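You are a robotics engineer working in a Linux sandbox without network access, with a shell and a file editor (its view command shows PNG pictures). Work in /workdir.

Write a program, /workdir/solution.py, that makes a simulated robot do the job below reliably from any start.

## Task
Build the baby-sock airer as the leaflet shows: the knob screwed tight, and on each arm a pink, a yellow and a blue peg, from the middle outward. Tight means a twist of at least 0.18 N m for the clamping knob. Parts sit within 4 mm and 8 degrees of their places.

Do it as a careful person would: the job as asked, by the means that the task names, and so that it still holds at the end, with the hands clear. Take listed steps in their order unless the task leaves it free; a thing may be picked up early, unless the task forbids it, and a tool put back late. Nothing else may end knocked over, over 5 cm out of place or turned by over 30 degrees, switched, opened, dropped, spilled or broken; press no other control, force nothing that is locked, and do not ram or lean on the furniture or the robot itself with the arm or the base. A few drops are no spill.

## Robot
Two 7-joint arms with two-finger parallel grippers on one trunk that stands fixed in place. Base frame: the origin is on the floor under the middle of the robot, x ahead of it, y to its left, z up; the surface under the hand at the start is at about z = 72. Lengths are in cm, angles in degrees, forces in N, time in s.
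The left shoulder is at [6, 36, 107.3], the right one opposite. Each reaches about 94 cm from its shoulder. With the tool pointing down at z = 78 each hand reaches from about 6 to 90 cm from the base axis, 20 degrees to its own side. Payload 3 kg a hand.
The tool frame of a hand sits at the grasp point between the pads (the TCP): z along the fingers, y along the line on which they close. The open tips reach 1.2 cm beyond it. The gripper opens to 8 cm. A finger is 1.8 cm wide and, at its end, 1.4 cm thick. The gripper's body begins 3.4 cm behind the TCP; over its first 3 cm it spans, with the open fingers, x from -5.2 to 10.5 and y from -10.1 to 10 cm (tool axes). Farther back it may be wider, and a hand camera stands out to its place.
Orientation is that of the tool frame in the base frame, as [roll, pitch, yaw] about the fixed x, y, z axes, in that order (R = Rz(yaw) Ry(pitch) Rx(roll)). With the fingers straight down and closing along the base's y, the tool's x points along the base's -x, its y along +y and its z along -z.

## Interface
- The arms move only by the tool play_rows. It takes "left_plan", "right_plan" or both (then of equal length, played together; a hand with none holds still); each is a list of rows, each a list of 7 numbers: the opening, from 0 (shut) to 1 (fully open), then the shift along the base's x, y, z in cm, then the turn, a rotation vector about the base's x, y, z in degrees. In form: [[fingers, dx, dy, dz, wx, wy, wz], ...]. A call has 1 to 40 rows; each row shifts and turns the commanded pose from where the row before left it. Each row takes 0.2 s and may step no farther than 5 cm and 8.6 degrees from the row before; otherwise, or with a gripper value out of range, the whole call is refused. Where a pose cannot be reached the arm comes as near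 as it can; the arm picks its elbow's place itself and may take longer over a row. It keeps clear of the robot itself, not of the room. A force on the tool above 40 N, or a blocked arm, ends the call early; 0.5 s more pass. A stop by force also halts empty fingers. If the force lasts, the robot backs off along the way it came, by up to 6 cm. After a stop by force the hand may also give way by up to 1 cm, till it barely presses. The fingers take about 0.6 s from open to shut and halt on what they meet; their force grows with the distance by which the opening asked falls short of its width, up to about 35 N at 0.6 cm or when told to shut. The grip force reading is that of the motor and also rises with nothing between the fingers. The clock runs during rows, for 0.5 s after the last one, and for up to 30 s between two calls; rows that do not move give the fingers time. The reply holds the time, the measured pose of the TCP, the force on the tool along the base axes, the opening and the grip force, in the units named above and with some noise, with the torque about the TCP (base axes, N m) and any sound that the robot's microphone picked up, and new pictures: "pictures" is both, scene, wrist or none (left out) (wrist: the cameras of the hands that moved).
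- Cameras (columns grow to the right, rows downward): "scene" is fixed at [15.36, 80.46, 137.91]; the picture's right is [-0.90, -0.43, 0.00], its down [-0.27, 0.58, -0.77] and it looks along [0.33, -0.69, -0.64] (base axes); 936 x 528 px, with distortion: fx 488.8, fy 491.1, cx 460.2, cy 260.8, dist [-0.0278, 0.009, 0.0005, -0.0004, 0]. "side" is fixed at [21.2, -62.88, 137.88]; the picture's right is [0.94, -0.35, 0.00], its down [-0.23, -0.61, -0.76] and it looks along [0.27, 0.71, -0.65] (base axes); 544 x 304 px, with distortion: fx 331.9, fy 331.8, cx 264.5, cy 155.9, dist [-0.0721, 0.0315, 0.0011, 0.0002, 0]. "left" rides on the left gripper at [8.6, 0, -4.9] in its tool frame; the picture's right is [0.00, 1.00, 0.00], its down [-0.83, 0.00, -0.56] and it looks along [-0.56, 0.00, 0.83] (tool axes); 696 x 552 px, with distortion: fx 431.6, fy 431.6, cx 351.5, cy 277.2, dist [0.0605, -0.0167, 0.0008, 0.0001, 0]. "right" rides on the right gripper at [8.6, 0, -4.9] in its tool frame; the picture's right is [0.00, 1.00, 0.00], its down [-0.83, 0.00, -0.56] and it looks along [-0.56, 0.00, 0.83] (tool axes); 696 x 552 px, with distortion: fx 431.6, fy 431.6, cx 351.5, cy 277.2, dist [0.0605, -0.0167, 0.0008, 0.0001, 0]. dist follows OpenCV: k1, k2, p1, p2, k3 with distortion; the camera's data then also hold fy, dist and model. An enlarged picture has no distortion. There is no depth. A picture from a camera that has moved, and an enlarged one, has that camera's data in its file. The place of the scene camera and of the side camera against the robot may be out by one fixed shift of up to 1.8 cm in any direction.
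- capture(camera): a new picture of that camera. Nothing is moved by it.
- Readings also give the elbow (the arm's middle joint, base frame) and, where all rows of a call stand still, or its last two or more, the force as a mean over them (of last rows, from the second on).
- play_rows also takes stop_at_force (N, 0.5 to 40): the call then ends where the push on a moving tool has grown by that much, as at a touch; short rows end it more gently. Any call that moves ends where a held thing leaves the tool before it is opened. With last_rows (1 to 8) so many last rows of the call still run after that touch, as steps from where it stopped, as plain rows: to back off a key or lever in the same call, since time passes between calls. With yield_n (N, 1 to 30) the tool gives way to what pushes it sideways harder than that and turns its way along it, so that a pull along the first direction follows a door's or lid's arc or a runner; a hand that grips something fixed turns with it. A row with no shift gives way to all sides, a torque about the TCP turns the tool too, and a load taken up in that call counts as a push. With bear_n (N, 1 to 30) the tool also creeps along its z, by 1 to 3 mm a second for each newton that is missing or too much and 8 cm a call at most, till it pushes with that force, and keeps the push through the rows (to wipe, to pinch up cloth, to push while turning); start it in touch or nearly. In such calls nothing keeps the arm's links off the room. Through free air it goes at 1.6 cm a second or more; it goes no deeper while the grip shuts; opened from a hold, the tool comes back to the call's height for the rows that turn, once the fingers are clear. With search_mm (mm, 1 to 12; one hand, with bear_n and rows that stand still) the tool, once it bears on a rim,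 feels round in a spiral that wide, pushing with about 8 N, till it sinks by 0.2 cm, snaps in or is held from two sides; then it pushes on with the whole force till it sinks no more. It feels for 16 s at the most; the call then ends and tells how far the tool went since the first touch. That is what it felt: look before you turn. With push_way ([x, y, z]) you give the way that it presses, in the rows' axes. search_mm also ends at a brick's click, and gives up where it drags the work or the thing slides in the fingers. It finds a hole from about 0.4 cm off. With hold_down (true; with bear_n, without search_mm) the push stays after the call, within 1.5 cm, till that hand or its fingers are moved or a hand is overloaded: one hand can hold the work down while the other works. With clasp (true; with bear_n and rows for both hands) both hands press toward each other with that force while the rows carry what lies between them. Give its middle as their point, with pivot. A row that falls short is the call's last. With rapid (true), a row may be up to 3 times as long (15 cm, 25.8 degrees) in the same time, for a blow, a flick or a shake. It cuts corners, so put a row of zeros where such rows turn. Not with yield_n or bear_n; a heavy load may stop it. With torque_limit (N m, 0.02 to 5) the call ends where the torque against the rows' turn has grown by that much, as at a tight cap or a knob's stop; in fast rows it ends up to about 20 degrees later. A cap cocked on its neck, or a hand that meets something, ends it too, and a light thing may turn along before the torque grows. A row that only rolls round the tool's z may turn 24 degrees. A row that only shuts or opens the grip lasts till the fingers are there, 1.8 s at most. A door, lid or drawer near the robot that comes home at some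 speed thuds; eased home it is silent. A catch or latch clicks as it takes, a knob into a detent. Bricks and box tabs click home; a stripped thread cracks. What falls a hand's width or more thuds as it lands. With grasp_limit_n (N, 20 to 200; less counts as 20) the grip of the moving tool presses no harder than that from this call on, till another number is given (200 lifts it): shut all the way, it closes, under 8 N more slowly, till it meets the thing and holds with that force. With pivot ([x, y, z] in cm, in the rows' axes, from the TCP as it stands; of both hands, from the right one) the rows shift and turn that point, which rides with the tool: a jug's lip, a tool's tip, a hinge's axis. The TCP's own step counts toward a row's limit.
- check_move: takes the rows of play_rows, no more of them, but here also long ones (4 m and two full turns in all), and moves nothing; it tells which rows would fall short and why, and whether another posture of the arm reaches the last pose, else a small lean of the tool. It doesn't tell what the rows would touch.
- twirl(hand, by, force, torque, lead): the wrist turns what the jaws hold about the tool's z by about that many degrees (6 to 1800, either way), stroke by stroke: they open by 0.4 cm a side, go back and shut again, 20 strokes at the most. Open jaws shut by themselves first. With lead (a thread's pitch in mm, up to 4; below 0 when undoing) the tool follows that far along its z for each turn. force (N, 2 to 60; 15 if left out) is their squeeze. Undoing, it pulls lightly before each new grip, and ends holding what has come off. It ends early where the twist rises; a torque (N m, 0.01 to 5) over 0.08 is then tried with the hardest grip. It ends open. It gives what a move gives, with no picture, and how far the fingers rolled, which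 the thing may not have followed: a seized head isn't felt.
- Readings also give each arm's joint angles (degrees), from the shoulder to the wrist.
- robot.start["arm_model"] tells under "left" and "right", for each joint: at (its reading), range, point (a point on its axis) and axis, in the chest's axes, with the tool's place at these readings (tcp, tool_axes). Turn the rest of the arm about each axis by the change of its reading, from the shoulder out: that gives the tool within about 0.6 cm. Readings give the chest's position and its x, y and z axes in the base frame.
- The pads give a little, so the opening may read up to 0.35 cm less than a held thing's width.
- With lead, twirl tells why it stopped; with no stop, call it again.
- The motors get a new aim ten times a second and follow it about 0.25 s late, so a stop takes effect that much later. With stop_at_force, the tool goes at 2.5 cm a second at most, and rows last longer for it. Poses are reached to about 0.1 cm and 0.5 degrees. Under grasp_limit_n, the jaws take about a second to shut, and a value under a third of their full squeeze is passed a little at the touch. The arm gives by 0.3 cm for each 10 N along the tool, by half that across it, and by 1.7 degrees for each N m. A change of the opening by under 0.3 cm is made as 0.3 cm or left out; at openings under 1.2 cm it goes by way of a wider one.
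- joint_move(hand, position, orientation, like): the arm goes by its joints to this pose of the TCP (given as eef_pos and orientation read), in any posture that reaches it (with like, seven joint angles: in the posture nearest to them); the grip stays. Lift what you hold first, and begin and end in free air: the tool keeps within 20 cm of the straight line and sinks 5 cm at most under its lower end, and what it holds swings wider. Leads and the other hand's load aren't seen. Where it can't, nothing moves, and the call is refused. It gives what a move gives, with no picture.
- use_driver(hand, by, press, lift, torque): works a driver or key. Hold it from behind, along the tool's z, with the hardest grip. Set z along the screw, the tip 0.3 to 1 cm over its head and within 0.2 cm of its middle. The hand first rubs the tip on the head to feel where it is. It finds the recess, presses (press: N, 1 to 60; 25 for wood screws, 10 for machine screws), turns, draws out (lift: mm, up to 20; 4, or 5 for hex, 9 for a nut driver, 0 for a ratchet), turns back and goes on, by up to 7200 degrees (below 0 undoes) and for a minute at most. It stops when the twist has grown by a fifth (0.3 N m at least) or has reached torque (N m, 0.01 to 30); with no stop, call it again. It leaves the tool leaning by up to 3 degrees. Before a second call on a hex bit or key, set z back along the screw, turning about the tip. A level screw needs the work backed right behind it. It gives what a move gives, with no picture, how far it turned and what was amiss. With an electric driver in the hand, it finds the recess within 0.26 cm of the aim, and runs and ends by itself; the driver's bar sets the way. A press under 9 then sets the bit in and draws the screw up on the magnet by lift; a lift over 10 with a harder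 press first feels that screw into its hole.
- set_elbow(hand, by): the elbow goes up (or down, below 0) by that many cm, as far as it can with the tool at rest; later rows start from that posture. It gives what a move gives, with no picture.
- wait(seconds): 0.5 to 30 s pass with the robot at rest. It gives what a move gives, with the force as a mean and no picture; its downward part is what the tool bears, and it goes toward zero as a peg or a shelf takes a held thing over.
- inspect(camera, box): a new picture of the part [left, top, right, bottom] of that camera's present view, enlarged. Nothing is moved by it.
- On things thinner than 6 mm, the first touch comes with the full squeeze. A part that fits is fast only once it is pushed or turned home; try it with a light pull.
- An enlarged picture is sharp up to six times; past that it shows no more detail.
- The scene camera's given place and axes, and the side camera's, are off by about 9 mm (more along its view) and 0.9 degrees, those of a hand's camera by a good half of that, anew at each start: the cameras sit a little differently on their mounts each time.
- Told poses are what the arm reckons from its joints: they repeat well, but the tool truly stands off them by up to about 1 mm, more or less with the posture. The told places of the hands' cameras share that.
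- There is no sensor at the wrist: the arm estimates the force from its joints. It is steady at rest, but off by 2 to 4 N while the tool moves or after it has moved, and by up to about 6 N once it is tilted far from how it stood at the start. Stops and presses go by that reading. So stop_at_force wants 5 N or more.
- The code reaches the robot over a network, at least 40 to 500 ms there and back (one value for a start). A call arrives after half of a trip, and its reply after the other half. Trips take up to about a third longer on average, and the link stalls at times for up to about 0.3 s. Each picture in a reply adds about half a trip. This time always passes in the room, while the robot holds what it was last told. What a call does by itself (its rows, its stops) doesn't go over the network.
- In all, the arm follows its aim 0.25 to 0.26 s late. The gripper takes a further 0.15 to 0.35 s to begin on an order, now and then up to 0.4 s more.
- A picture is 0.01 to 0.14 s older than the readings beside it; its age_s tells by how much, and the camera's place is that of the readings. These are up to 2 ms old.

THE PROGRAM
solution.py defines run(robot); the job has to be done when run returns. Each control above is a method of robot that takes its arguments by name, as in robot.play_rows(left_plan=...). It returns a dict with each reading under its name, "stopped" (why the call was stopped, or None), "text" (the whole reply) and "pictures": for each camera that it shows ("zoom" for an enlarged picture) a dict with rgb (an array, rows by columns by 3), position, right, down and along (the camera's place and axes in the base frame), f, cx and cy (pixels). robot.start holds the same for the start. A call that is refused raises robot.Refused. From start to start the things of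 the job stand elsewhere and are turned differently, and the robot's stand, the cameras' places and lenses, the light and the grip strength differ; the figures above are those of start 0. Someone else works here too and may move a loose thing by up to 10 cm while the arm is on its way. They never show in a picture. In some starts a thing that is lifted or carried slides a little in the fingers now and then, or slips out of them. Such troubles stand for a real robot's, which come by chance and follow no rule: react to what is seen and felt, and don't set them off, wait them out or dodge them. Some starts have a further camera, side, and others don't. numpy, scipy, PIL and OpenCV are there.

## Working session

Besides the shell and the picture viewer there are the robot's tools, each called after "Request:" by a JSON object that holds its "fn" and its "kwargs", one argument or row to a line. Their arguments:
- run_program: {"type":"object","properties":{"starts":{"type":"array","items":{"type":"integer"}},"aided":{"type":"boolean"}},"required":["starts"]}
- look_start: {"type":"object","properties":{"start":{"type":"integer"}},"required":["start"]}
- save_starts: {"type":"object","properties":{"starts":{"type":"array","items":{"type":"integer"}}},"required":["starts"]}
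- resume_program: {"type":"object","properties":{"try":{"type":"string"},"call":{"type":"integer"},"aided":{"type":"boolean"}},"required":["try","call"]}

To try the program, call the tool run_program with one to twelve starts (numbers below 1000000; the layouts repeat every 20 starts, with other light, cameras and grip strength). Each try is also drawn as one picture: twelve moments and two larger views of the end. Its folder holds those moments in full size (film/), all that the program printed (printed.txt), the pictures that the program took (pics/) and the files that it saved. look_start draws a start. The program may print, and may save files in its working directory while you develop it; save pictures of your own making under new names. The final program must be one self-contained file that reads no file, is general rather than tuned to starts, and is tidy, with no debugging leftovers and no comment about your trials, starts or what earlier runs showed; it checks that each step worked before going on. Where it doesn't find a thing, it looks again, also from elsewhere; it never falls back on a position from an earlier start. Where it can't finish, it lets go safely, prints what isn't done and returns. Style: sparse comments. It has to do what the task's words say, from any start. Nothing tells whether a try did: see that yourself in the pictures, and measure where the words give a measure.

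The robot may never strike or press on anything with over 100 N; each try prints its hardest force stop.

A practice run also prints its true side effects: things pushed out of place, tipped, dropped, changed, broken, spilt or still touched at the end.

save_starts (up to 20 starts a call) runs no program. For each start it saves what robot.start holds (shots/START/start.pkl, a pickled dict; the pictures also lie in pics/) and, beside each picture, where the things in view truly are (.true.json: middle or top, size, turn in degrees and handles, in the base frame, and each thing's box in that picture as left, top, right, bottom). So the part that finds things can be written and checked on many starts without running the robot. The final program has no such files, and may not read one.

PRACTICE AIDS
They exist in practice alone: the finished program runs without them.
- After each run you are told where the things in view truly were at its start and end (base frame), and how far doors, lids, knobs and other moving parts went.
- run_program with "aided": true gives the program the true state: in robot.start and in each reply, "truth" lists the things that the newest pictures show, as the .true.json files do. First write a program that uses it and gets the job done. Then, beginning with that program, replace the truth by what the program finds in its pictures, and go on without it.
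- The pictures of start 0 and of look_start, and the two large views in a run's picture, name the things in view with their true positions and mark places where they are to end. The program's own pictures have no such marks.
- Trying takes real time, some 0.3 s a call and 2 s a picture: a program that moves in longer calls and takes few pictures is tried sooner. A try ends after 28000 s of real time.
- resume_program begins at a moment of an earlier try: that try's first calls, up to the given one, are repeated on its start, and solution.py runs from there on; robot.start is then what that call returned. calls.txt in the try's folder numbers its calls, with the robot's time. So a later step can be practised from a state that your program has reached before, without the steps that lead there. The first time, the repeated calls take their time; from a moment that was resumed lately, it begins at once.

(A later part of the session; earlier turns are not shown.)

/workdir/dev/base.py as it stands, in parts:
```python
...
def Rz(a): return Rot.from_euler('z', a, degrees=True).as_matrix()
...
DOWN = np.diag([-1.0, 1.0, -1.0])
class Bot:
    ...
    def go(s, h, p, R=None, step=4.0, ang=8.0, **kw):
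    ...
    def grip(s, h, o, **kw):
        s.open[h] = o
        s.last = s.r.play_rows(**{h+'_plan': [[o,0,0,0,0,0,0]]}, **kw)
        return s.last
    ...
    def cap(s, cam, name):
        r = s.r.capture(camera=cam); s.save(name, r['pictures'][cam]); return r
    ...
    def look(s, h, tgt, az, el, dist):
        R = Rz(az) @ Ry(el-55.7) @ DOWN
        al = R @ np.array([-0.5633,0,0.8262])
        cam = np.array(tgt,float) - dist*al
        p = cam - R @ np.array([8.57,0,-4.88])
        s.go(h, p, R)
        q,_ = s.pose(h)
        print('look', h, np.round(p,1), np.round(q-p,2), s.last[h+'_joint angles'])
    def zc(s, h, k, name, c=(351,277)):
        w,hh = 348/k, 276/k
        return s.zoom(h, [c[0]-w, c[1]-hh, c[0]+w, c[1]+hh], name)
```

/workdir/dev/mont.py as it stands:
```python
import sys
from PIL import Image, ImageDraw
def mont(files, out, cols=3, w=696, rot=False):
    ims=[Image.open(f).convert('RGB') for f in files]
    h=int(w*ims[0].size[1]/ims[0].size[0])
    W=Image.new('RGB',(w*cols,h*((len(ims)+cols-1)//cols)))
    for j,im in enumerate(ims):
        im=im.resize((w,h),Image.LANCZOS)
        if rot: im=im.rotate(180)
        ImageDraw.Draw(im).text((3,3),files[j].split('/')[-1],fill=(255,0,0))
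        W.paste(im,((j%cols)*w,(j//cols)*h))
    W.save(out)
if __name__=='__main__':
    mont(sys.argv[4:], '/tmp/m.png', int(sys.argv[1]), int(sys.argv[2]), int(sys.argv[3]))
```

```bash
cd /workdir; sed -i "s/^XL=cal.*/XL=XR=np.zeros(6)/" dev/rough.py; python3 dev/rough.py | awk '/^arm_top/{p=1} p' | tr -s ' ' | tr '\n' ' '; python3 dev/rough.py | grep -A2 foot_side | tr '\n' ' '
mkdir -p src; cat > src/00_head.py <<'EOF'
"""Builds the baby-sock airer: dish, mast, hub, four arms, knob, twelve pegs.

Every part is located by fitting a model of its edges to pictures of the hand
cameras. Lengths are in cm and angles in degrees; poses are 4 x 4 matrices.
"""
import itertools

import cv2
import numpy as np
from scipy.spatial.transform import Rotation

EOF
cat > src/10_geom.py <<'EOF'

# ---------------------------------------------------------------- geometry

EX, EY, EZ = np.eye(3)
norm = np.linalg.norm
inv = np.linalg.inv


def unit(v):
    return v / (norm(v, axis=-1, keepdims=True) + 1e-12)


def shift(x=0.0, y=0.0, z=0.0):
    pose = np.eye(4)
    pose[:3, 3] = x, y, z
    return pose


def turn(x=0.0, y=0.0, z=0.0):
    pose = np.eye(4)
    pose[:3, :3] = cv2.Rodrigues(np.radians([x, y, z], dtype=float))[0]
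    return pose


def apply(pose, points):
    return np.asarray(points, float) @ pose[:3, :3].T + pose[:3, 3]


def nudge(pose, step, pivot=None):
    """Shift a pose by step[:3] and turn it by step[3:] about the pivot."""
    pivot = pose[:3, 3] if pivot is None else pivot
    move = turn(*step[3:6])
    move[:3, 3] = pivot + step[:3] - move[:3, :3] @ pivot
    return move @ pose


def gap(pose, goal):
    """The step that nudges pose to goal."""
    spin = Rotation.from_matrix(goal[:3, :3] @ pose[:3, :3].T)
    return np.r_[goal[:3, 3] - pose[:3, 3], spin.as_rotvec(degrees=True)]


def yaw_of(pose):
    return np.degrees(np.arctan2(pose[1, 0], pose[0, 0]))


def tilt_of(pose):
    return np.degrees(np.arccos(np.clip(pose[2, 2], -1, 1)))


def wrap(angle, period=360.0):
    return (angle + period / 2) % period - period / 2

EOF
cat > src/20_shapes.py <<'EOF'

# ------------------------------------------------------------ part models

class Block:
    """An upright box with rounded (or cut) corners, and holes through it."""

    def __init__(self, size, z, at=(0, 0), corner=0.0, cut=False, fillet=0.0,
                 bevel=(0.0, 0.0), holes=(), edges="tbs"):
        self.half = np.broadcast_to(size, 2) / 2.0
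        self.z, self.at = z, np.array(at, float)
        self.corner, self.cut, self.fillet, self.bevel = corner, cut, fillet, bevel
        self.holes, self.drawn = holes, edges
        self.low = np.r_[self.at - self.half, z[0]]
        self.high = np.r_[self.at + self.half, z[1]]

    def flat_distance(self, p):
        x = np.abs(p[..., 0] - self.at[0]) - self.half[0]
        y = np.abs(p[..., 1] - self.at[1]) - self.half[1]
        if self.cut:
            return np.maximum(np.maximum(x, y), (x + y + self.corner) * 0.707)
        x, y = x + self.corner, y + self.corner
        outer = np.hypot(np.maximum(x, 0), np.maximum(y, 0))
        return outer + np.minimum(np.maximum(x, y), 0) - self.corner

    def distance(self, p):
        flat = self.flat_distance(p)
        d = flat
        for beyond, bevel in zip((self.z[0] - p[..., 2], p[..., 2] - self.z[1]), self.bevel):
            d = np.maximum(d, np.maximum(beyond, (flat + beyond + bevel + self.fillet) * 0.707))
        for hole in self.holes:
            d = np.maximum(d, -hole.flat_distance(p))
        return d

    def outline(self, inset, spacing):
        radius = 0.0 if self.cut else max(self.corner - inset, 0.0)
        trim = self.corner if self.cut else radius
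        half = np.r_[self.half - inset, 0]
        for n, t in ((EX, EY), (EY, -EX), (-EX, -EY), (-EY, EX)):
            reach = abs(half @ t) - trim
            for s in spread(-reach, reach, spacing):
                yield half * n + s * t, n
            for s in spread(0, radius * np.pi / 2, spacing):
                m = n * np.cos(s / radius) + t * np.sin(s / radius)
                yield (half - radius) * (n + t) + radius * m, m

    def edges(self, spacing, side=1):
        """Edge samples: point, the two faces' normals, rounding radius."""
        base, r = np.r_[self.at, 0], self.fillet
        for name, z, up, bevel in zip("bt", self.z, (-EZ, EZ), self.bevel):
            if name not in self.drawn:
                continue
            for p, n in self.outline(r, spacing):
                face = unit(n + up) if bevel else up
                yield [*(base + p + z * EZ - (r + bevel) * up), *(side * n), *face, r]
            if bevel:
                for p, n in self.outline(bevel, spacing):
                    yield [*(base + p + z * EZ), *unit(n + up), *up, 0]
        if "s" in self.drawn:
            half, c = np.r_[self.half, 0], self.corner
            heights = spread(self.z[0] + r + self.bevel[0], self.z[1] - r - self.bevel[1], spacing)
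            for z, n, t in itertools.product(heights, (EX, -EX), (EY, -EY)):
                p = base + half * (n + t) + z * EZ
                if self.cut:
                    yield [*(p - c * t), *n, *unit(n + t), 0]
                    yield [*(p - c * n), *t, *unit(n + t), 0]
                else:
                    yield [*(p - c * (n + t)), *n, *t, c]
        for hole in self.holes:
            yield from hole.edges(spacing, -1)


def spread(a, b, spacing):
    count = int((b - a) / spacing + 0.37)
    return a + (np.arange(count) + 0.5) * (b - a) / max(count, 1)


def disc(diameter, z, **options):
    return Block(diameter, z, corner=diameter / 2, **options)


class Shape:
    def __init__(self, blocks, spacing, lines=()):
        self.blocks = blocks
        rows = [row for block in blocks for row in block.edges(spacing)] + list(lines)
        rows = np.reshape(rows, (-1, 10))
        self.points, self.face_a, self.face_b = rows[:, :3], rows[:, 3:6], rows[:, 6:9]
        self.radius = rows[:, 9]
        self.along = unit(np.cross(self.face_a, self.face_b))
        self.low = np.min([b.low for b in blocks], axis=0)
        self.high = np.max([b.high for b in blocks], axis=0)
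        self.middle = (self.low + self.high) / 2
        self.corners = np.array(list(itertools.product(*zip(self.low, self.high))))

    def distance(self, points):
        return np.min([b.distance(points) for b in self.blocks], axis=0)

    def hides(self, points, eye):
        rays = unit(eye - points) + 1e-9
        hidden = np.zeros(len(points), bool)
        steps = np.linspace(0.03, 0.97, 14)
        for block in self.blocks:
            a, b = (block.low - points) / rays, (block.high - points) / rays
            near = np.maximum(np.minimum(a, b).max(1), 0.02)
            far = np.minimum(np.maximum(a, b).min(1), norm(eye - points, axis=1))
            hit = np.flatnonzero((far > near) & ~hidden)
            if len(hit):
                t = near[hit, None] + (far - near)[hit, None] * steps
                probes = points[hit, None] + t[..., None] * rays[hit, None]
                hidden[hit] = (block.distance(probes) < -0.012).any(1)
        return hidden

    def contour(self, eye):
        """Where each edge sample appears from the eye, and whether it faces it."""
        sight = eye - self.points
        a, b = (sight * self.face_a).sum(1), (sight * self.face_b).sum(1)
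        rim = (a > self.radius) != (b > self.radius)
        crease = (a > self.radius) & (b > self.radius) & (self.radius < 0.08)
        middle = unit(self.face_a + self.face_b)
        across = unit(np.cross(self.along, sight))
        across *= np.sign((across * middle).sum(1))[:, None]
        out = np.where(rim[:, None], across, middle)
        return self.points + self.radius[:, None] * out, rim | crease

EOF
cat > src/30_vision.py <<'EOF'

# ------------------------------------------------------------------ vision

class View:
    """An undistorted picture and the pose of the camera that took it."""

    def __init__(self, picture, mount=np.eye(4)):
        rgb, self.f = np.ascontiguousarray(picture["rgb"]), picture["f"]
        self.centre = np.array([picture["cx"], picture["cy"]], float) - 0.5
        if "dist" in picture:
            lens = np.diag([self.f, picture.get("fy", self.f), 1.0])
            lens[:2, 2] = self.centre
            ideal = lens.copy()
            ideal[1, 1] = self.f
            rgb = cv2.undistort(rgb, lens, np.array(picture["dist"], float), None, ideal)
        self.rgb = rgb
        self.size = np.array(rgb.shape[1::-1])
        axes = np.c_[picture["right"], picture["down"], picture["along"]]
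        self.told = shift(*picture["position"])
        self.told[:3, :3] = Rotation.from_matrix(axes).as_matrix()
        self.pose = self.told @ mount
        self.blurs = {}

    def blurred(self, sigma):
        if sigma not in self.blurs:
            self.blurs[sigma] = cv2.GaussianBlur(self.rgb.astype(np.float32), (0, 0), sigma)
        return self.blurs[sigma]

    def pixels(self, local):
        return local[..., :2] / np.maximum(local[..., 2:], 0.1) * self.f + self.centre

    def project(self, points):
        return self.pixels(apply(inv(self.pose), points))

    def inside(self, uv, margin=3):
        return ((uv >= margin) & (uv < self.size - 1 - margin)).all(-1)

    def at_height(self, uv, z):
        ray = self.pose[:3, :3] @ np.r_[(uv - self.centre) / self.f, 1]
        return self.pose[:3, 3] + ray * (z - self.pose[2, 3]) / min(ray[2], -1e-3)

    def sample(self, uv, sigma):
        grid = np.float32(uv).reshape(len(uv), -1, 2)
        values = cv2.remap(self.blurred(sigma), grid, None, cv2.INTER_LINEAR,
                           borderMode=cv2.BORDER_REPLICATE)
        return values.reshape(*uv.shape[:-1], 3)

    def unhidden(self, points, screens):
        clear = np.ones(len(points), bool)
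        for shape, pose in screens:
            back = inv(pose)
            clear[clear] = ~shape.hides(apply(back, points[clear]), apply(back, self.pose[:3, 3]))
        return clear


class Trace:
    """The edges of one shape that a view should show, and what it shows there."""

    def __init__(self, view, shape, local, screens=()):
        self.view = view
        eye = inv(local)[:3, 3]
        points, shown = shape.contour(eye)
        self.wanted = shown.sum()
        shown &= view.inside(view.pixels(apply(local, points)))
        shown[shown] = ~shape.hides(points[shown], eye)
        shown[shown] = view.unhidden(apply(view.pose @ local, points[shown]), screens)
        self.index = np.flatnonzero(shown)
        self.points = points[shown]
        self.uv = view.pixels(apply(local, self.points))
        ahead = view.pixels(apply(local, self.points + 0.01 * shape.along[shown]))
        self.along = unit(ahead - self.uv)
        self.across = self.along[:, ::-1] * [1, -1]
        self.scale = view.f / max(apply(local, shape.middle)[2], 5.0)

    def measure(self, reach):
        """Find up to four edges across each sample, within reach (cm)."""
        count = len(self.uv)
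        self.found, self.weight = np.zeros((count, 4)), np.zeros((count, 4))
        if not count:
            return
        step = max(1, round(reach * self.scale / 14))
        half = max(4, int(reach * self.scale / step)) + 2
        across = np.arange(-half, half + 1)[:, None, None] * step * self.across[:, None, None]
        along = np.arange(-2, 3)[:, None] * max(1.5, step * 0.7) * self.along[:, None, None]
        profile = self.view.sample(self.uv[:, None, None] + across + along, 0.7 * step).mean(2)
        slope = norm(profile[:, 2:] - profile[:, :-2], axis=2)
        slope *= 170 / (profile[:, 1:-1].mean(2) + 50)
        left, mid, right = slope[:, :-2], slope[:, 1:-1], slope[:, 2:]
        peak = np.where((mid >= left) & (mid > right) & (mid > 6), mid, 0)
        # Sharpening leaves weak echoes beside a strong edge.
        peak[peak < 0.3 * cv2.dilate(peak, np.ones((1, 9 if step == 1 else 3), np.uint8))] = 0
        fine = (left - right) / (2 * np.minimum(left + right - 2 * mid, -1e-6))
        place = (np.arange(2 - half, half - 1) + np.clip(fine, -0.5, 0.5)) * step
        best = np.argsort(-peak, axis=1)[:, :4]
        strength = np.take_along_axis(peak, best, 1)
        self.found = np.take_along_axis(place, best, 1)
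        self.weight = strength / (strength + 12)

    def travel(self, local):
        return ((self.view.pixels(apply(local, self.points)) - self.uv) * self.across).sum(1)

    def misses(self, local, width):
        """Distance (cm) to the likeliest edge of each sample, and the trust in it."""
        miss = (self.travel(local)[:, None] - self.found) / self.scale
        width = max(width, 0.8 / self.scale)
        trust = self.weight / (1 + (miss / width) ** 2) ** 2
        rows, best = np.arange(len(miss)), trust.argmax(1)
        return miss[rows, best], trust[rows, best]

    def hits(self, local):
        miss = np.abs(self.travel(local)[:, None] - self.found)
        return ((miss < max(1.3, 0.04 * self.scale)) & (self.weight > 0)).any(1)


def solve(pairs, locate, sigma, reach):
    """Fit parameters, with prior spread sigma about 0, to edges in pictures.

    pairs lists (view, shape, screens); locate maps the parameters to the pose
    of each shape in its camera. Returns the parameters, their covariance, and
    for each pair which of its edge samples were found.
    """
    sigma = np.asarray(sigma, float)
    x, prior = np.zeros(len(sigma)), np.diag(sigma ** -2.0)
    stages = [r for r in (1.2, 0.8, 0.5, 0.3, 0.2) if r < reach]
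    for r in [reach] + stages + [0.12, 0.08]:
        traces = [Trace(v, s, local, screens) for (v, s, screens), local in zip(pairs, locate(x))]
        for trace in traces:
            trace.measure(r)
        jacobian = np.array([
            np.concatenate([t.travel(local) / t.scale for t, local in zip(traces, locate(x + d))])
            for d in np.eye(len(x)) * 1e-3]).T / 1e-3
        for width in r * np.array([0.7, 0.7, 0.5, 0.5, 0.35, 0.35]):
            both = [t.misses(local, width) for t, local in zip(traces, locate(x))]
            miss, trust = (np.concatenate(column) for column in zip(*both))
            weighted = jacobian.T * trust / max(1.5 * width, 0.04) ** 2
            normal = weighted @ jacobian + prior
            x = x - np.linalg.solve(normal, weighted @ miss + prior @ x)
    return x, inv(normal), [t.hits(local) for t, local in zip(traces, locate(x))]

EOF
```

```text
arm_top [[-6.396 -0.691 3. ]  [-6.435 1.099 3. ]  [-3.771 -0.621 3. ]  [-3.81 1.168 3. ]  [-3.34 -1.217 3. ]  [-3.39 1.556 3. ]  [-2.629 -0.718 3. ]  [-2.638 1.073 3. ]  [-1.267 1.112 3. ]  [-1.258 -0.679 3. ]  [ 0.745 -0.714 3. ]  [ 0.735 1.076 3. ]  [ 2.075 1.113 3. ]  [ 4.145 -0.708 3. ]  [ 4.136 1.082 3. ]  [ 5.475 1.119 3. ]  [ 6.433 0.233 3. ]] arm_side [[-6.378 -0.85 2.926]  [-6.398 -0.85 2.048]  [-3.75 -0.85 2.938]] arm_side [[-6.072 -0.55 1.824]  [-4.969 -0.55 1.83 ]  [-6.112 -0.55 0.221]  [-5.012 -0.55 0.226]  [-5.975 -0.55 0.033]] arm_side [[ 1.289 -1.4 2.973]  [ 1.308 -1.4 2.037]  [-3.965 -1.4 1.611]  [-3.371 -1.4 1.614]  [-3.465 -1.4 -0.801]  [ 5.719 -1.4 1.658]  [ 6.433 -1.4 1.661]] peg_top [[-1.891 -0.485 5.8 ]  [-1.893 0.945 5.8 ]  [ 1.823 -0.544 5.8 ]  [ 1.816 0.959 5.8 ]] peg_top [[-2.672 -0.886 6.9 ]  [-2.823 1.297 6.9 ]  [ 2.824 -0.877 6.9 ]  [ 2.676 1.284 6.9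 ]  [-2.672 -4.879 6.9 ]  [-2.826 -2.651 6.9 ]] foot_side [[-7.2   -0.008  1.278]  [-7.2   -0.012  0.205]] foot_side [[-1.55   0.008  1.597]  [-1.55   0.018  4.668]] 
```

```bash
cd /workdir; cat > dev/lib.py <<'EOF'
import glob, pickle, sys, time
for f in sorted(glob.glob('/workdir/src/*.py')): exec(compile(open(f).read(), f, 'exec'))
np.set_printoptions(precision=3,suppress=True,linewidth=200)
def draw(view, items, screens=(), k=1):
    im = cv2.resize(view.rgb, None, fx=k, fy=k, interpolation=cv2.INTER_CUBIC)
    for shape, pose in items:
        local = inv(view.pose)@pose
        t = Trace(view, shape, local, [s for s in screens if s[1] is not pose]); t.measure(0.08); h=t.hits(local)
        for uv,ok in zip(t.uv,h): cv2.circle(im, tuple(np.round(((uv+.5)*k-.5)*16).astype(int)), 20, (0,0,255) if ok else (255,0,0), -1, cv2.LINE_AA, 4)
    return im
def sheet(ims, cols, w=620, out='/tmp/m.png'):
    h=int(w*ims[0].shape[0]/ims[0].shape[1]); ims=[cv2.resize(i,(w,h),interpolation=cv2.INTER_AREA) for i in ims]
    while len(ims)%cols: ims.append(ims[0]*0)
    cv2.imwrite(out,np.vstack([np.hstack(ims[i:i+cols]) for i in range(0,len(ims),cols)])[:,:,::-1])
EOF
cat > dev/ba.py <<'EOF'
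exec(open('/workdir/dev/lib.py').read())
D='runs/003_start0/'
def load(n): return View(pickle.load(open(D+n+'.pkl','rb'))['pic'])
M={
'foot':(lambda d:Shape([disc(d[0],(0,d[1]),fillet=0.2,edges='t'),Block(d[2],(d[1],d[3]),corner=0.3,fillet=0.03,holes=[Block(d[4],(d[1],d[3]),edges='t')])],0.2),[14.4,1.5,3.2,4.6,1.85],[46.9,9.1,72],-20),
'dish':(lambda d:Shape([disc(d[0],(0.4,d[1]),holes=[disc(d[2],(0.4,d[1]),edges='t')]),disc(d[3],(0.4,d[4]),edges='t',holes=[disc(d[5],(0,d[4]),edges='t')]),disc(14.4,(0,0.4),edges='',holes=[disc(d[5],(0,.4),edges='')])],0.2),[15.1,1.8,14.5,5.4,1.1,4.8],[46.3,44,72.5],0),
'hub':(lambda d:Shape([Block(d[0],(0,d[1]),corner=0.5,fillet=0.03,holes=[Block(d[2],(0,d[1]),edges='t')]+[Block(d[3],(0,d[1]),at=d[4]*a[:2],edges='t') for a in (EX,EY,-EX,-EY)])],0.2),[5.9,2.2,1.46,1.26,2.0],[33.9,49.4,72.5],83),
'mast':(lambda d:Shape([Block(d[0],(0,d[1]),corner=0.1,cut=True,edges='s'),Block(d[2],(d[1],d[3]),corner=0.28,cut=True),Block(d[4],(d[3],d[5]),corner=0.08,cut=True,bevel=(0,0.15),edges='ts'),disc(d[6],(d[5],d[7]),bevel=(0,0.1),edges='t')],0.2),[1.76,11.5,2.6,12.0,1.4,15.1,0.8,16.7],[32.8,31.6,72.5],2),
'knob':(lambda d:Shape([disc(d[0],(0,d[1]),fillet=0.05),disc(d[2],(d[1],d[3]),bevel=(0,0.2),edges='ts',holes=[disc(d[4],(0,d[3]),edges='t')])],0.2),[4.2,0.35,2.85,2.2,0.82],[51.3,32.1,72.5],0),
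'arm':(lambda d:Shape([Block(d[0],(-2,0),bevel=(0.15,0),edges='bs'),Block((d[2]-d[1],d[3]),(0,d[4]),at=((d[1]+d[2])/2,0),corner=0.05,fillet=0.05),Block((d[5]-d[2],d[6]),(0,d[4]),at=((d[5]+d[2])/2,0),corner=0.45,fillet=0.03,holes=[Block((d[7],d[8]),(0,d[4]),at=(d[9]+k*d[10],0),edges='tb') for k in range(3)])],0.2),[1.15,-0.9,1.75,1.8,1.0,12.0,2.8,1.36,1.8,3.6,3.4],None,-4),
}
things=[(k,shift(*M[k][2])@turn(z=M[k][3])) for k in M if k!='arm']+[('arm',shift(49.9,-17.62,74.9)@turn(z=-4)@shift(-5.55,6*k)) for k in (-2,-1,0,1)]
L='foot_top foot_topz foot_obl dish_top hub_top mast_top knob_top hub_obl knob_side dish_side mast_side mast_low'.split(); R='arm_top arm_side peg_side foot_side'.split()
V=[load(n) for n in L+R]; hand=[0]*len(L)+[1]*len(R)
dims={k:np.array(M[k][1]) for k in M}
mount=[np.eye(4),np.eye(4)]; dv=np.zeros((len(V),6)); poses=[p for _,p in things]
from scipy.optimize import least_squares
keys=list(M); 
def unpack(x):
    m=[nudge(np.eye(4),x[6*h:6*h+6]) for h in (0,1)]; o=12
    cams=[nudge(v.told@m[h],x[o+6*i:o+6*i+6]) for i,(v,h) in enumerate(zip(V,hand))]; o+=6*len(V)
    P=[nudge(p,x[o+6*i:o+6*i+6]) for i,(_,p) in enumerate(things)]; o+=6*len(things)
    d={}
    for k in keys: d[k]=dims[k]+x[o:o+len(dims[k])]; o+=len(dims[k])
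    return cams,P,d
nd=sum(len(d) for d in dims.values())
x=np.zeros(12+6*len(V)+6*len(things)+nd)
for it,r in enumerate([0.6,0.4,0.3,0.2,0.15,0.1,0.08,0.06,0.05]):
    sig=np.r_[[.5,.5,.5,.6,.6,.6]*2,np.array([.05,.05,.05,.05,.05,.05]*len(V))*(1 if it>1 else 0.1),[.03,.03,.01,.02,.02,.4]*len(things),[0.003 if it<2 else .1]*nd]
    sig[12+6*len(V)+24:][:2]=.3
    cams,P,d=unpack(x); S={k:M[k][0](d[k]) for k in keys}
    T=[]
    for i,v in enumerate(V):
        v.pose=cams[i]
        for j,(k,_) in enumerate(things):
            t=Trace(v,S[k],inv(cams[i])@P[j],[(S[kk],P[jj]) for jj,(kk,_) in enumerate(things) if jj!=j])
            if len(t.uv)>30 and norm(P[j][:3,3]-cams[i][:3,3])<42: t.measure(r); T.append((i,j,k,t))
    def trav(x,full):
        cams,P,dd=unpack(x); out=[]; SS={k:(M[k][0](dd[k]) if (dd[k]!=d[k]).any() else None) for k in keys}
        for i,j,k,t in T:
            loc=inv(cams[i])@P[j]; keep=t.points
            if SS[k] is not None and len(SS[k].points)==len(S[k].points): t.points=SS[k].contour(inv(loc)[:3,3])[0][t.index]
            out.append(t.travel(loc)/t.scale); t.points=keep
        return np.concatenate(out)
    J=np.array([trav(x+e,1) for e in np.eye(len(x))*1e-4]).T/1e-4
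    x0=x.copy(); F=np.vstack([t.found/t.scale for *_,t in T]); W=np.vstack([t.weight for *_,t in T])
    for w in r*np.array([.7,.7,.7,.5,.5,.5,.35,.35,.35]):
        miss=(J@(x-x0))[:,None]-F; tr=W/(1+(miss/w)**2)**2; b=tr.argmax(1); n=np.arange(len(b)); miss=miss[n,b]; tr=tr[n,b]
        A=J.T*tr/max(1.5*w,.04)**2; x=x-np.linalg.solve(A@J+np.diag(sig**-2),A@miss+x/sig**2)
    print(r,np.median(abs(miss[tr>0])),x[:12])
cams,P,d=unpack(x)
for k in keys: print(k,d[k])
for (k,_),p in zip(things,P): print(k,p[:3,3],yaw_of(p))
print(x[12:12+6*len(V)].reshape(-1,6))
S={k:M[k][0](d[k]) for k in keys}; it=[(S[k],p) for (k,_),p in zip(things,P)]
for v,c in zip(V,cams): v.pose=c
sheet([draw(V[i],it,it) for i in (5,7,8,9,10,13)],3,600)
EOF
time python3 dev/ba.py
```

```text
0.6 0.03209499519250413 [ 0.268 -0.368 -0.104  0.067 -0.311 -0.132 -0.368 -0.103 -0.024 -0.255  0.545 -0.178]
0.4 0.021524866567673596 [ 0.176 -0.351 -0.052  0.112 -0.08  -0.275 -0.337 -0.084 -0.022 -0.225  0.484 -0.203]
0.3 0.007100945885513669 [ 0.206 -0.361  0.083  0.116 -0.177 -0.264 -0.027  0.002  0.004 -0.046 -0.052 -0.006]
0.2 0.005339992064003516 [ 0.205 -0.364  0.097  0.117 -0.176 -0.265 -0.023  0.01  -0.001 -0.029 -0.054 -0.022]
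0.15 0.004822145307468615 [ 0.203 -0.359  0.101  0.125 -0.171 -0.267 -0.022  0.022 -0.007 -0.011 -0.058 -0.029]
0.1 0.0042609627930399584 [ 0.199 -0.356  0.108  0.134 -0.163 -0.269 -0.022  0.036 -0.012  0.011 -0.06  -0.04 ]
0.08 0.004013005354335865 [ 0.196 -0.353  0.11   0.14  -0.157 -0.273 -0.021  0.045 -0.014  0.027 -0.064 -0.049]
0.06 0.0039407725186764294 [ 0.197 -0.354  0.11   0.141 -0.158 -0.272 -0.018  0.043 -0.011  0.022 -0.069 -0.05 ]
0.05 0.003893469110051906 [ 0.199 -0.356  0.111  0.141 -0.16  -0.269 -0.016  0.039 -0.008  0.015 -0.073 -0.05 ]
foot [14.38   1.328  3.193  4.614  1.867]
dish [15.016  1.811 14.377  5.404  1.008  4.756]
hub [5.907 2.182 1.466 1.247 2.004]
mast [ 1.824 11.566  2.619 12.071  1.409 15.093  0.8   16.658]
knob [4.2   0.366 2.938 2.215 0.857]
arm [ 1.108 -0.853  1.85   1.804  0.967 12.052  2.815  1.376  1.772  3.642  3.4  ]
foot [46.94   9.109 71.998] -20.210406224467324
dish [46.31  44.03  72.499] -1.0954963178308983e-05
hub [33.893 49.411 72.503] 83.22250481873833
mast [32.812 31.599 72.501] 1.9824415320104212
knob [51.217 32.191 72.498] -0.005880527739543104
arm [ 43.561 -29.186  74.908] -3.770749460986293
arm [ 43.963 -23.207  74.9  ] -3.826475550180812
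arm [ 44.364 -17.217  74.892] -3.827659452452602
arm [ 44.764 -11.229  74.9  ] -3.8108339494169683
[[-0.036  0.029  0.012  0.022  0.025  0.001]
 [-0.033  0.008 -0.013  0.004  0.014  0.001]
 [-0.017 -0.064  0.021 -0.036  0.005 -0.016]
 [ 0.01  -0.044 -0.006 -0.025 -0.006  0.   ]
 [ 0.027 -0.002 -0.003 -0.002 -0.015 -0.002]
 [ 0.001  0.013 -0.004  0.01  -0.001  0.   ]
 [ 0.007 -0.041  0.004 -0.023 -0.005 -0.001]
 [-0.041 -0.018 -0.007 -0.015  0.02   0.012]
 [-0.006  0.018 -0.002 -0.001 -0.001  0.003]
 [-0.045 -0.026  0.003  0.002  0.015  0.023]
 [ 0.01  -0.009 -0.018 -0.007 -0.006 -0.004]
 [-0.003 -0.002  0.013  0.003 -0.001 -0.008]
 [-0.001 -0.127 -0.009 -0.055  0.    -0.011]
 [-0.03  -0.012 -0.02  -0.007  0.005  0.011]
 [-0.067 -0.036  0.005 -0.007  0.013  0.031]
 [-0.024  0.001  0.02   0.001 -0.01   0.014]]
real	0m9.219s
user	0m10.471s
sys	0m0.326s
```

View /tmp/m.png

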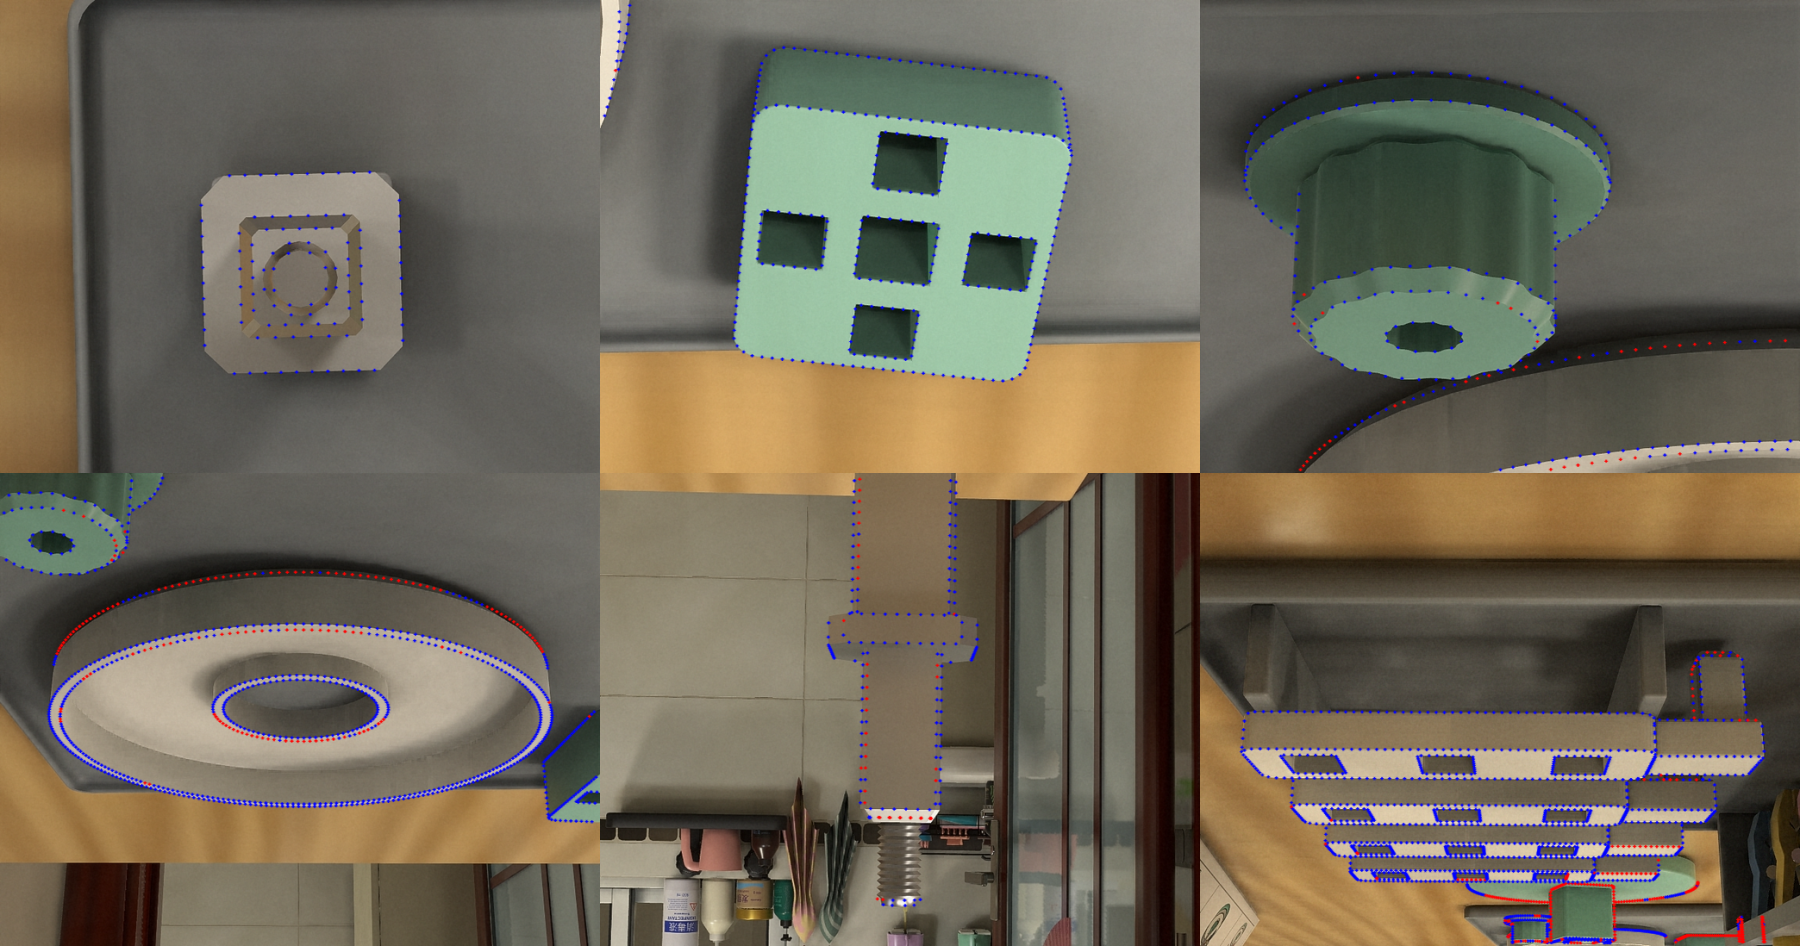

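```bash
cd /workdir; cat >> dev/base.py <<'EOF'
    def st(s, h, tag=''):
        l=s.last
        extra={k:v for k,v in l.items() if not k.startswith(('left','right','chest')) and k not in ('text','pictures','truth','t','stopped')}
        print(tag, l['t'], l[h+'_eef_pos'], l[h+'_orientation'], 'F',l[h+'_ft_force'], 'T',l[h+'_torque'], 'w',l[h+'_gripper_width'], l[h+'_grasp_force'], l['stopped'] or '', extra or '')
    def rows(s, h, rows, **kw):
        s.last = s.r.play_rows(**{h+'_plan': [[s.open[h]]+[float(x) for x in r]+[0.0]*(6-len(r)) for r in rows]}, **kw)
    def exact(s, h, p, R, n=2):
        for i in range(n): s.go(h,p,R)
EOF
cat dev/base.py > solution.py; cat >> solution.py <<'EOF'
def run(robot):
    b = Bot(robot)
    L,Rr='left','right'
    R0=Rz(86.2)@DOWN
    b.go(Rr,[38.8,-9.9,88],R0); b.st(Rr,'a')
    b.rows(Rr,[[0,0,0]]); b.st(Rr,'z')
    for d in (0.02,0.02,0.02,-0.05,0.05,0.1,-0.2,0):
        b.rows(Rr,[[d,d,0]]); b.st(Rr,'d%.2f'%d)
    b.grip(Rr,0.45); b.st(Rr,'g')
    b.exact(Rr,[38.8,-9.9,83],R0); b.st(Rr,'above')
    b.go(Rr,[38.8,-9.9,80.15],R0,step=1,stop_at_force=8); b.st(Rr,'down')
    b.cap(Rr,'pre')
    b.grip(Rr,0); b.st(Rr,'shut')
    b.rows(Rr,[[0,0,1]]*8+[[0,0,3]]*2); b.st(Rr,'up')
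    b.zc(Rr,1.7,'held_own',(351,380))
    b.go(Rr,[45,-15,92],DOWN); b.st(Rr,'show')
    b.go(L,[45,15,100],Rz(-90)@DOWN)
    b.look(L,[45,-15,90],-90,3,30); b.zc(L,3,'peg_a'); b.cap(L,'hand_a')
    b.go(Rr,[45,-15,92],Rz(90)@DOWN); b.st(Rr,'show')
    b.zc(L,3,'peg_b'); b.cap(L,'hand_b')
    b.exact(Rr,[38.8,-9.9,87],R0); b.st(Rr,'back')
    b.go(Rr,[38.8,-9.9,79.8],R0,step=.5,stop_at_force=6); b.st(Rr,'in')
    b.grip(Rr,0.45); b.st(Rr,'open')
    b.rows(Rr,[[0,0,2]]*5)
    b.grip(Rr,1)
    b.go(Rr,[45,-15,92],Rz(90)@DOWN); b.zc(L,2,'fing_b',(351,310))
    b.go(Rr,[45,-25,100],Rz(90)@DOWN)
    # dish
    b.go(L,[48,15,104],Rz(-90)@DOWN)
    RD=Rz(-90)@DOWN
    b.go(L,[46.3,44,100],RD)
    b.exact(L,[46.3,44.03,80],RD); b.cap(L,'dish_pre')
    b.go(L,[46.3,44.03,73.5],RD,step=.5,stop_at_force=6); b.st(L,'dishdown')
    b.rows(L,[[0,0,.2]]); b.st(L,'up')
    b.grip(L,0); b.st(L,'shut')
    b.rows(L,[[0,0,1]]*8); b.st(L,'up'); b.cap(L,'dish_held')
    b.go(L,[52,44,82],RD); b.go(L,[52,15,82],RD)
    b.exact(L,[46.94,9.11,80],RD); b.cap(L,'dish_over'); b.st(L,'over')
    b.go(L,[46.94,9.11,74],RD,step=.5,stop_at_force=6); b.st(L,'placed')
    b.grip(L,1); b.rows(L,[[0,0,2]]*5); b.cap(L,'dish_done')
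    b.go(L,[46,9,100],DOWN)
    RM=Rz(2)@DOWN
    b.grip(L,.45)
    b.exact(L,[32.81,31.6,94],RM); b.cap(L,'mast_pre')
    b.go(L,[32.81,31.6,86.3],RM,step=1,stop_at_force=8); b.st(L,'mastdown')
    b.grip(L,0); b.st(L,'shut')
    b.rows(L,[[0,0,1]]*8); b.st(L,'up'); b.cap(L,'mast_held')
    RF=Rz(-20.2)@DOWN
    b.exact(L,[46.94,9.11,92],RF); b.st(L,'over'); b.zc(L,2,'mast_over',(351,260))
    b.look(Rr,[46.9,9.1,78],70,15,30); b.zc(Rr,5,'mast_bot')
    b.go(L,[46.94,9.11,85],RF,step=.5,stop_at_force=6); b.st(L,'placed')
    b.rows(L,[[0,0,0]]*3); b.st(L,'rest')
    b.zc(Rr,5,'mast_bot2')
    b.grip(L,.45);  b.st(L,'open'); b.rows(L,[[0,0,2]]*5); b.cap(L,'mast_done')
EOF
```

```text
(no output)
```

Request:
{"fn": "run_program", "kwargs": {
  "starts": [0],
  "aided": true
}}

```text
start 0: the program ran to its end; ended at 95 s after 74 calls; force stops 0; side effects: none; picture: runs/004_start0/film.png
truly, at the start (base frame, cm): weighted airer foot middle [46.9, 9.1, 74.3], turned -20.0 degrees; drip dish middle [46.3, 44.0, 73.4], turned -88.0 degrees; square mast middle [32.8, 31.6, 80.8], turned -88.0 degrees; square hub middle [33.9, 49.4, 73.6], turned 83.0 degrees; airer arm middle [50.3, -11.7, 74.4], turned -4.0 degrees; pink hanging peg middle [32.7, -17.5, 76.4], turned -94.0 degrees; yellow hanging peg middle [38.5, -13.9, 76.4], turned -94.0 degrees; blue hanging peg middle [33.2, -9.5, 76.4], turned -94.0 degrees; airer arm middle [49.9, -17.6, 74.4], turned -4.0 degrees; pink hanging peg middle [31.9, -29.5, 76.4], turned -94.0 degrees; yellow hanging peg middle [37.8, -25.9, 76.4], turned -94.0 degrees; blue hanging peg middle [32.4, -21.5, 76.4], turned -94.0 degrees; airer arm middle [49.5, -23.6, 74.4], turned -4.0 degrees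; pink hanging peg middle [38.3, -17.9, 76.4], turned -94.0 degrees; yellow hanging peg middle [32.9, -13.5, 76.4], turned -94.0 degrees; blue hanging peg middle [38.8, -9.9, 76.4], turned -94.0 degrees
truly, at the end (base frame, cm): weighted airer foot middle [46.9, 9.1, 74.3], turned -20.0 degrees; drip dish middle [46.9, 9.1, 74.5], turned -88.0 degrees; square mast middle [40.9, 35.5, 74.4], turned -151.0 degrees; square hub middle [33.9, 49.4, 73.6], turned 83.0 degrees; airer arm middle [50.3, -11.7, 74.4], turned -4.0 degrees; pink hanging peg middle [32.7, -17.5, 76.4], turned -94.0 degrees; yellow hanging peg middle [38.5, -13.9, 76.4], turned -94.0 degrees; blue hanging peg middle [33.2, -9.5, 76.4], turned -94.0 degrees; airer arm middle [49.9, -17.6, 74.4], turned -4.0 degrees; pink hanging peg middle [31.9, -29.5, 76.4], turned -94.0 degrees; yellow hanging peg middle [37.8, -25.9, 76.4], turned -94.0 degrees; blue hanging peg middle [32.4, -21.5, 76.4], turned -94.0 degrees; airer arm middle [49.5, -23.6, 74.4], turned -4.0 degrees; pink hanging peg middle [38.3, -17.9, 76.4], turned -94.0 degrees; yellow hanging peg middle [32.9, -13.5, 76.4], turned -94.0 degrees; blue hanging peg middle [38.9, -9.9, 76.4], turned -93.0 degrees
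6.17, 44.05, 74.03] [179.9, 0.1, 90.0] F [-0.2, -0.9, 1.0] T [0.37, 0.07, -0.02] w 7.99 0.0 stopped in row 13 (left hand): the force on the tool changed by as much as was asked; the commanded pose now lies on the row's line, as far along as the tool got {'stopped in row 13 (left hand)': "the force on the tool changed by as much as was asked; the commanded pose now lies on the row's line, as far along as the tool got"}
up 53.8 [46.29, 44.08, 74.21] [179.8, 0.1, 90.0] F [-0.2, -0.1, -0.2] T [0.28, -0.05, -0.01] w 7.99 0.0  
shut 55.5 [46.26, 44.09, 74.19] [180.0, -0.2, 90.0] F [-0.1, 0.1, 1.4] T [0.2, 0.16, 0.0] w 5.25 34.7  
up 57.6 [46.18, 44.06, 82.21] [180.0, -0.2, 90.0] F [0.8, 0.4, -0.3] T [0.06, 0.14, -0.03] w 5.25 34.9  
over 62.9 [46.98, 9.03, 80.05] [179.8, 0.0, 89.8] F [-0.7, 0.4, -0.7] T [0.11, 0.14, -0.03] w 5.25 35.3  
STOP stopped in row 12 (left hand): the force on the tool changed by as much as was asked; the commanded pose now lies on the row's line, as far along as the tool got
placed 66.0 [46.94, 9.18, 75.3] [179.8, 0.0, 90.3] F [0.8, -0.5, 1.0] T [0.01, 0.27, 0.0] w 5.25 34.4 stopped in row 12 (left hand): the force on the tool changed by as much as was asked; the commanded pose now lies on the row's line, as far along as the tool got {'stopped in row 12 (left hand)': "the force on the tool changed by as much as was asked; the commanded pose now lies on the row's line, as far along as the tool got"}
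mastdown 78.9 [32.83, 31.58, 90.31] [-179.8, 0.0, -178.2] F [0.6, -0.8, -0.1] T [0.19, 0.18, -0.12] w 3.55 0.1  
shut 80.1 [32.83, 31.59, 90.3] [-179.8, 0.0, -178.2] F [0.8, -0.6, -0.1] T [0.18, 0.21, -0.12] w 0.63 34.9  
up 82.3 [32.73, 31.61, 98.34] [-179.8, 0.0, -178.1] F [-0.5, 0.0, -0.4] T [0.05, -0.02, -0.21] w 0.0 27.2 stopped in row 8 (left hand): the held thing left the tool; the commanded pose is now the measured one {'stopped in row 8 (left hand)': 'the held thing left the tool; the commanded pose is now the measured one'}
over 85.3 [46.93, 9.12, 92.04] [179.9, 0.0, 160.0] F [2.8, -0.6, 0.7] T [-0.03, 0.28, -0.11] w 0.0 26.9  
look right [40.3 -9.  87.7] [ 0.03 -0.03 -0.01] [37.7, 2.0, 0.8, 151.6, 115.7, 22.1, -142.6]
placed 91.0 [46.91, 9.13, 84.99] [-179.7, 0.2, 159.4] F [-0.2, 0.0, 1.0] T [-0.16, 0.02, 0.01] w 0.0 27.0  
rest 92.1 [46.93, 9.14, 85.0] [-179.7, 0.3, 159.5] F [-0.3, 0.0, 0.9] T [-0.17, 0.01, 0.01] w 0.0 26.8  
open 93.5 [46.93, 9.14, 85.0] [-179.7, 0.3, 159.5] F [-0.3, -0.1, 1.0] T [-0.16, 0.02, 0.01] w 3.59 0.1
```

```bash
cd /workdir; cd $(ls -d runs/* | tail -1); pwd; head -22 printed.txt; python3 ../../dev/mont.py 4 480 1 peg_a.png peg_b.png fing_b.png hand_a.png hand_b.png pre.png held_own.png dish_over.png mast_pre.png mast_over.png mast_bot.png mast_bot2.png
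```

```text
/workdir/runs/004_start0
a 2.8 [38.75, -9.86, 88.02] [179.9, -0.3, -93.7] F [-0.4, -1.3, 1.4] T [0.25, -0.09, 0.03] w 7.99 0.1  
z 3.6 [38.75, -9.87, 88.02] [179.9, -0.1, -93.9] F [-0.3, -0.5, 1.4] T [0.17, -0.09, 0.03] w 7.99 0.1  
d0.02 4.4 [38.76, -9.87, 88.02] [179.9, -0.1, -93.9] F [-0.4, -0.4, 1.3] T [0.16, -0.11, 0.03] w 7.99 0.1  
d0.02 5.1 [38.83, -9.83, 88.02] [179.9, -0.2, -93.9] F [0.8, -0.7, -0.1] T [0.15, 0.02, 0.03] w 7.99 0.1  
d0.02 5.9 [38.83, -9.83, 88.02] [179.9, -0.1, -93.9] F [0.7, -0.6, 0.0] T [0.15, 0.01, 0.03] w 7.99 0.0  
d-0.05 6.7 [38.77, -9.84, 88.04] [179.9, -0.1, -93.9] F [-0.8, -0.6, 0.4] T [0.12, -0.13, 0.01] w 7.99 0.0  
d0.05 7.4 [38.88, -9.82, 88.0] [179.9, -0.2, -93.9] F [-0.9, 1.2, -0.5] T [-0.12, -0.14, -0.02] w 7.99 0.1  
d0.10 8.2 [38.98, -9.69, 88.04] [179.9, -0.1, -93.9] F [0.3, -0.4, -0.8] T [-0.01, 0.01, 0.0] w 7.99 0.1  
d-0.20 8.9 [38.77, -9.92, 88.01] [179.9, -0.1, -93.9] F [-1.0, -0.2, 0.6] T [0.04, -0.09, -0.01] w 7.99 0.1  
d0.00 9.7 [38.77, -9.92, 88.0] [179.9, -0.1, -93.9] F [-1.0, 0.0, 0.6] T [0.01, -0.1, -0.01] w 7.99 0.1  
g 11.4 [38.77, -9.92, 88.0] [179.9, -0.2, -93.9] F [-1.0, -0.1, 0.6] T [0.02, -0.1, -0.01] w 3.55 0.0  
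above 13.1 [38.8, -9.9, 82.99] [-179.8, -0.1, -93.9] F [0.6, -1.5, 1.4] T [0.17, 0.03, 0.04] w 3.55 0.0  
down 14.8 [38.69, -9.92, 80.16] [-179.8, -0.1, -93.9] F [-0.6, -0.1, 0.8] T [0.04, -0.16, 0.13] w 3.55 0.0  
shut 16.1 [38.74, -9.88, 80.17] [179.8, -0.3, -93.9] F [-0.7, -1.4, 1.5] T [0.14, -0.18, 0.12] w 2.04 34.9  
up 18.6 [38.74, -9.89, 94.18] [179.7, -0.3, -93.9] F [1.6, -0.8, -0.1] T [0.06, 0.21, -0.06] w 2.04 35.7  
show 21.6 [45.11, -14.99, 91.95] [-179.8, 0.1, -179.7] F [-0.3, 0.9, 0.5] T [-0.12, -0.08, 0.01] w 2.04 34.6  
look left [45.   5.9 95.4] [-0.05 -0.02  0.07] [36.8, -1.2, -8.7, 145.3, 85.6, 44.5, -132.6]
show 29.8 [45.1, -15.08, 91.94] [-180.0, 0.1, -90.1] F [0.5, -0.3, 0.3] T [-0.07, 0.07, 0.09] w 2.04 35.7  
back 31.9 [38.84, -9.95, 86.97] [-180.0, 0.0, -94.2] F [-1.3, -1.0, 0.7] T [0.04, -0.14, 0.03] w 2.04 34.7  
STOP stopped in row 15 (right hand): the force on the tool changed by as much as was asked; the commanded pose now lies on the row's line, as far along as the tool got
in 35.7 [38.86, -9.89, 80.18] [-180.0, -0.1, -93.7] F [-0.8, -0.7, 2.4] T [0.2, -0.1, 0.07] w 2.04 35.2 stopped in row 15 (right hand): the force on the tool changed by as much as was asked; the commanded pose now lies on the row's line, as far along as the tool got {'stopped in row 15 (right hand)': "the force on the tool changed by as much as was asked; the commanded pose now lies on the row's line, as far along as the tool got"}
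open 36.9 [38.86, -9.89, 80.17] [-180.0, -0.1, -93.7] F [-0.7, -0.8, 2.0] T [0.2, -0.09, 0.07] w 3.63 0.1  
```

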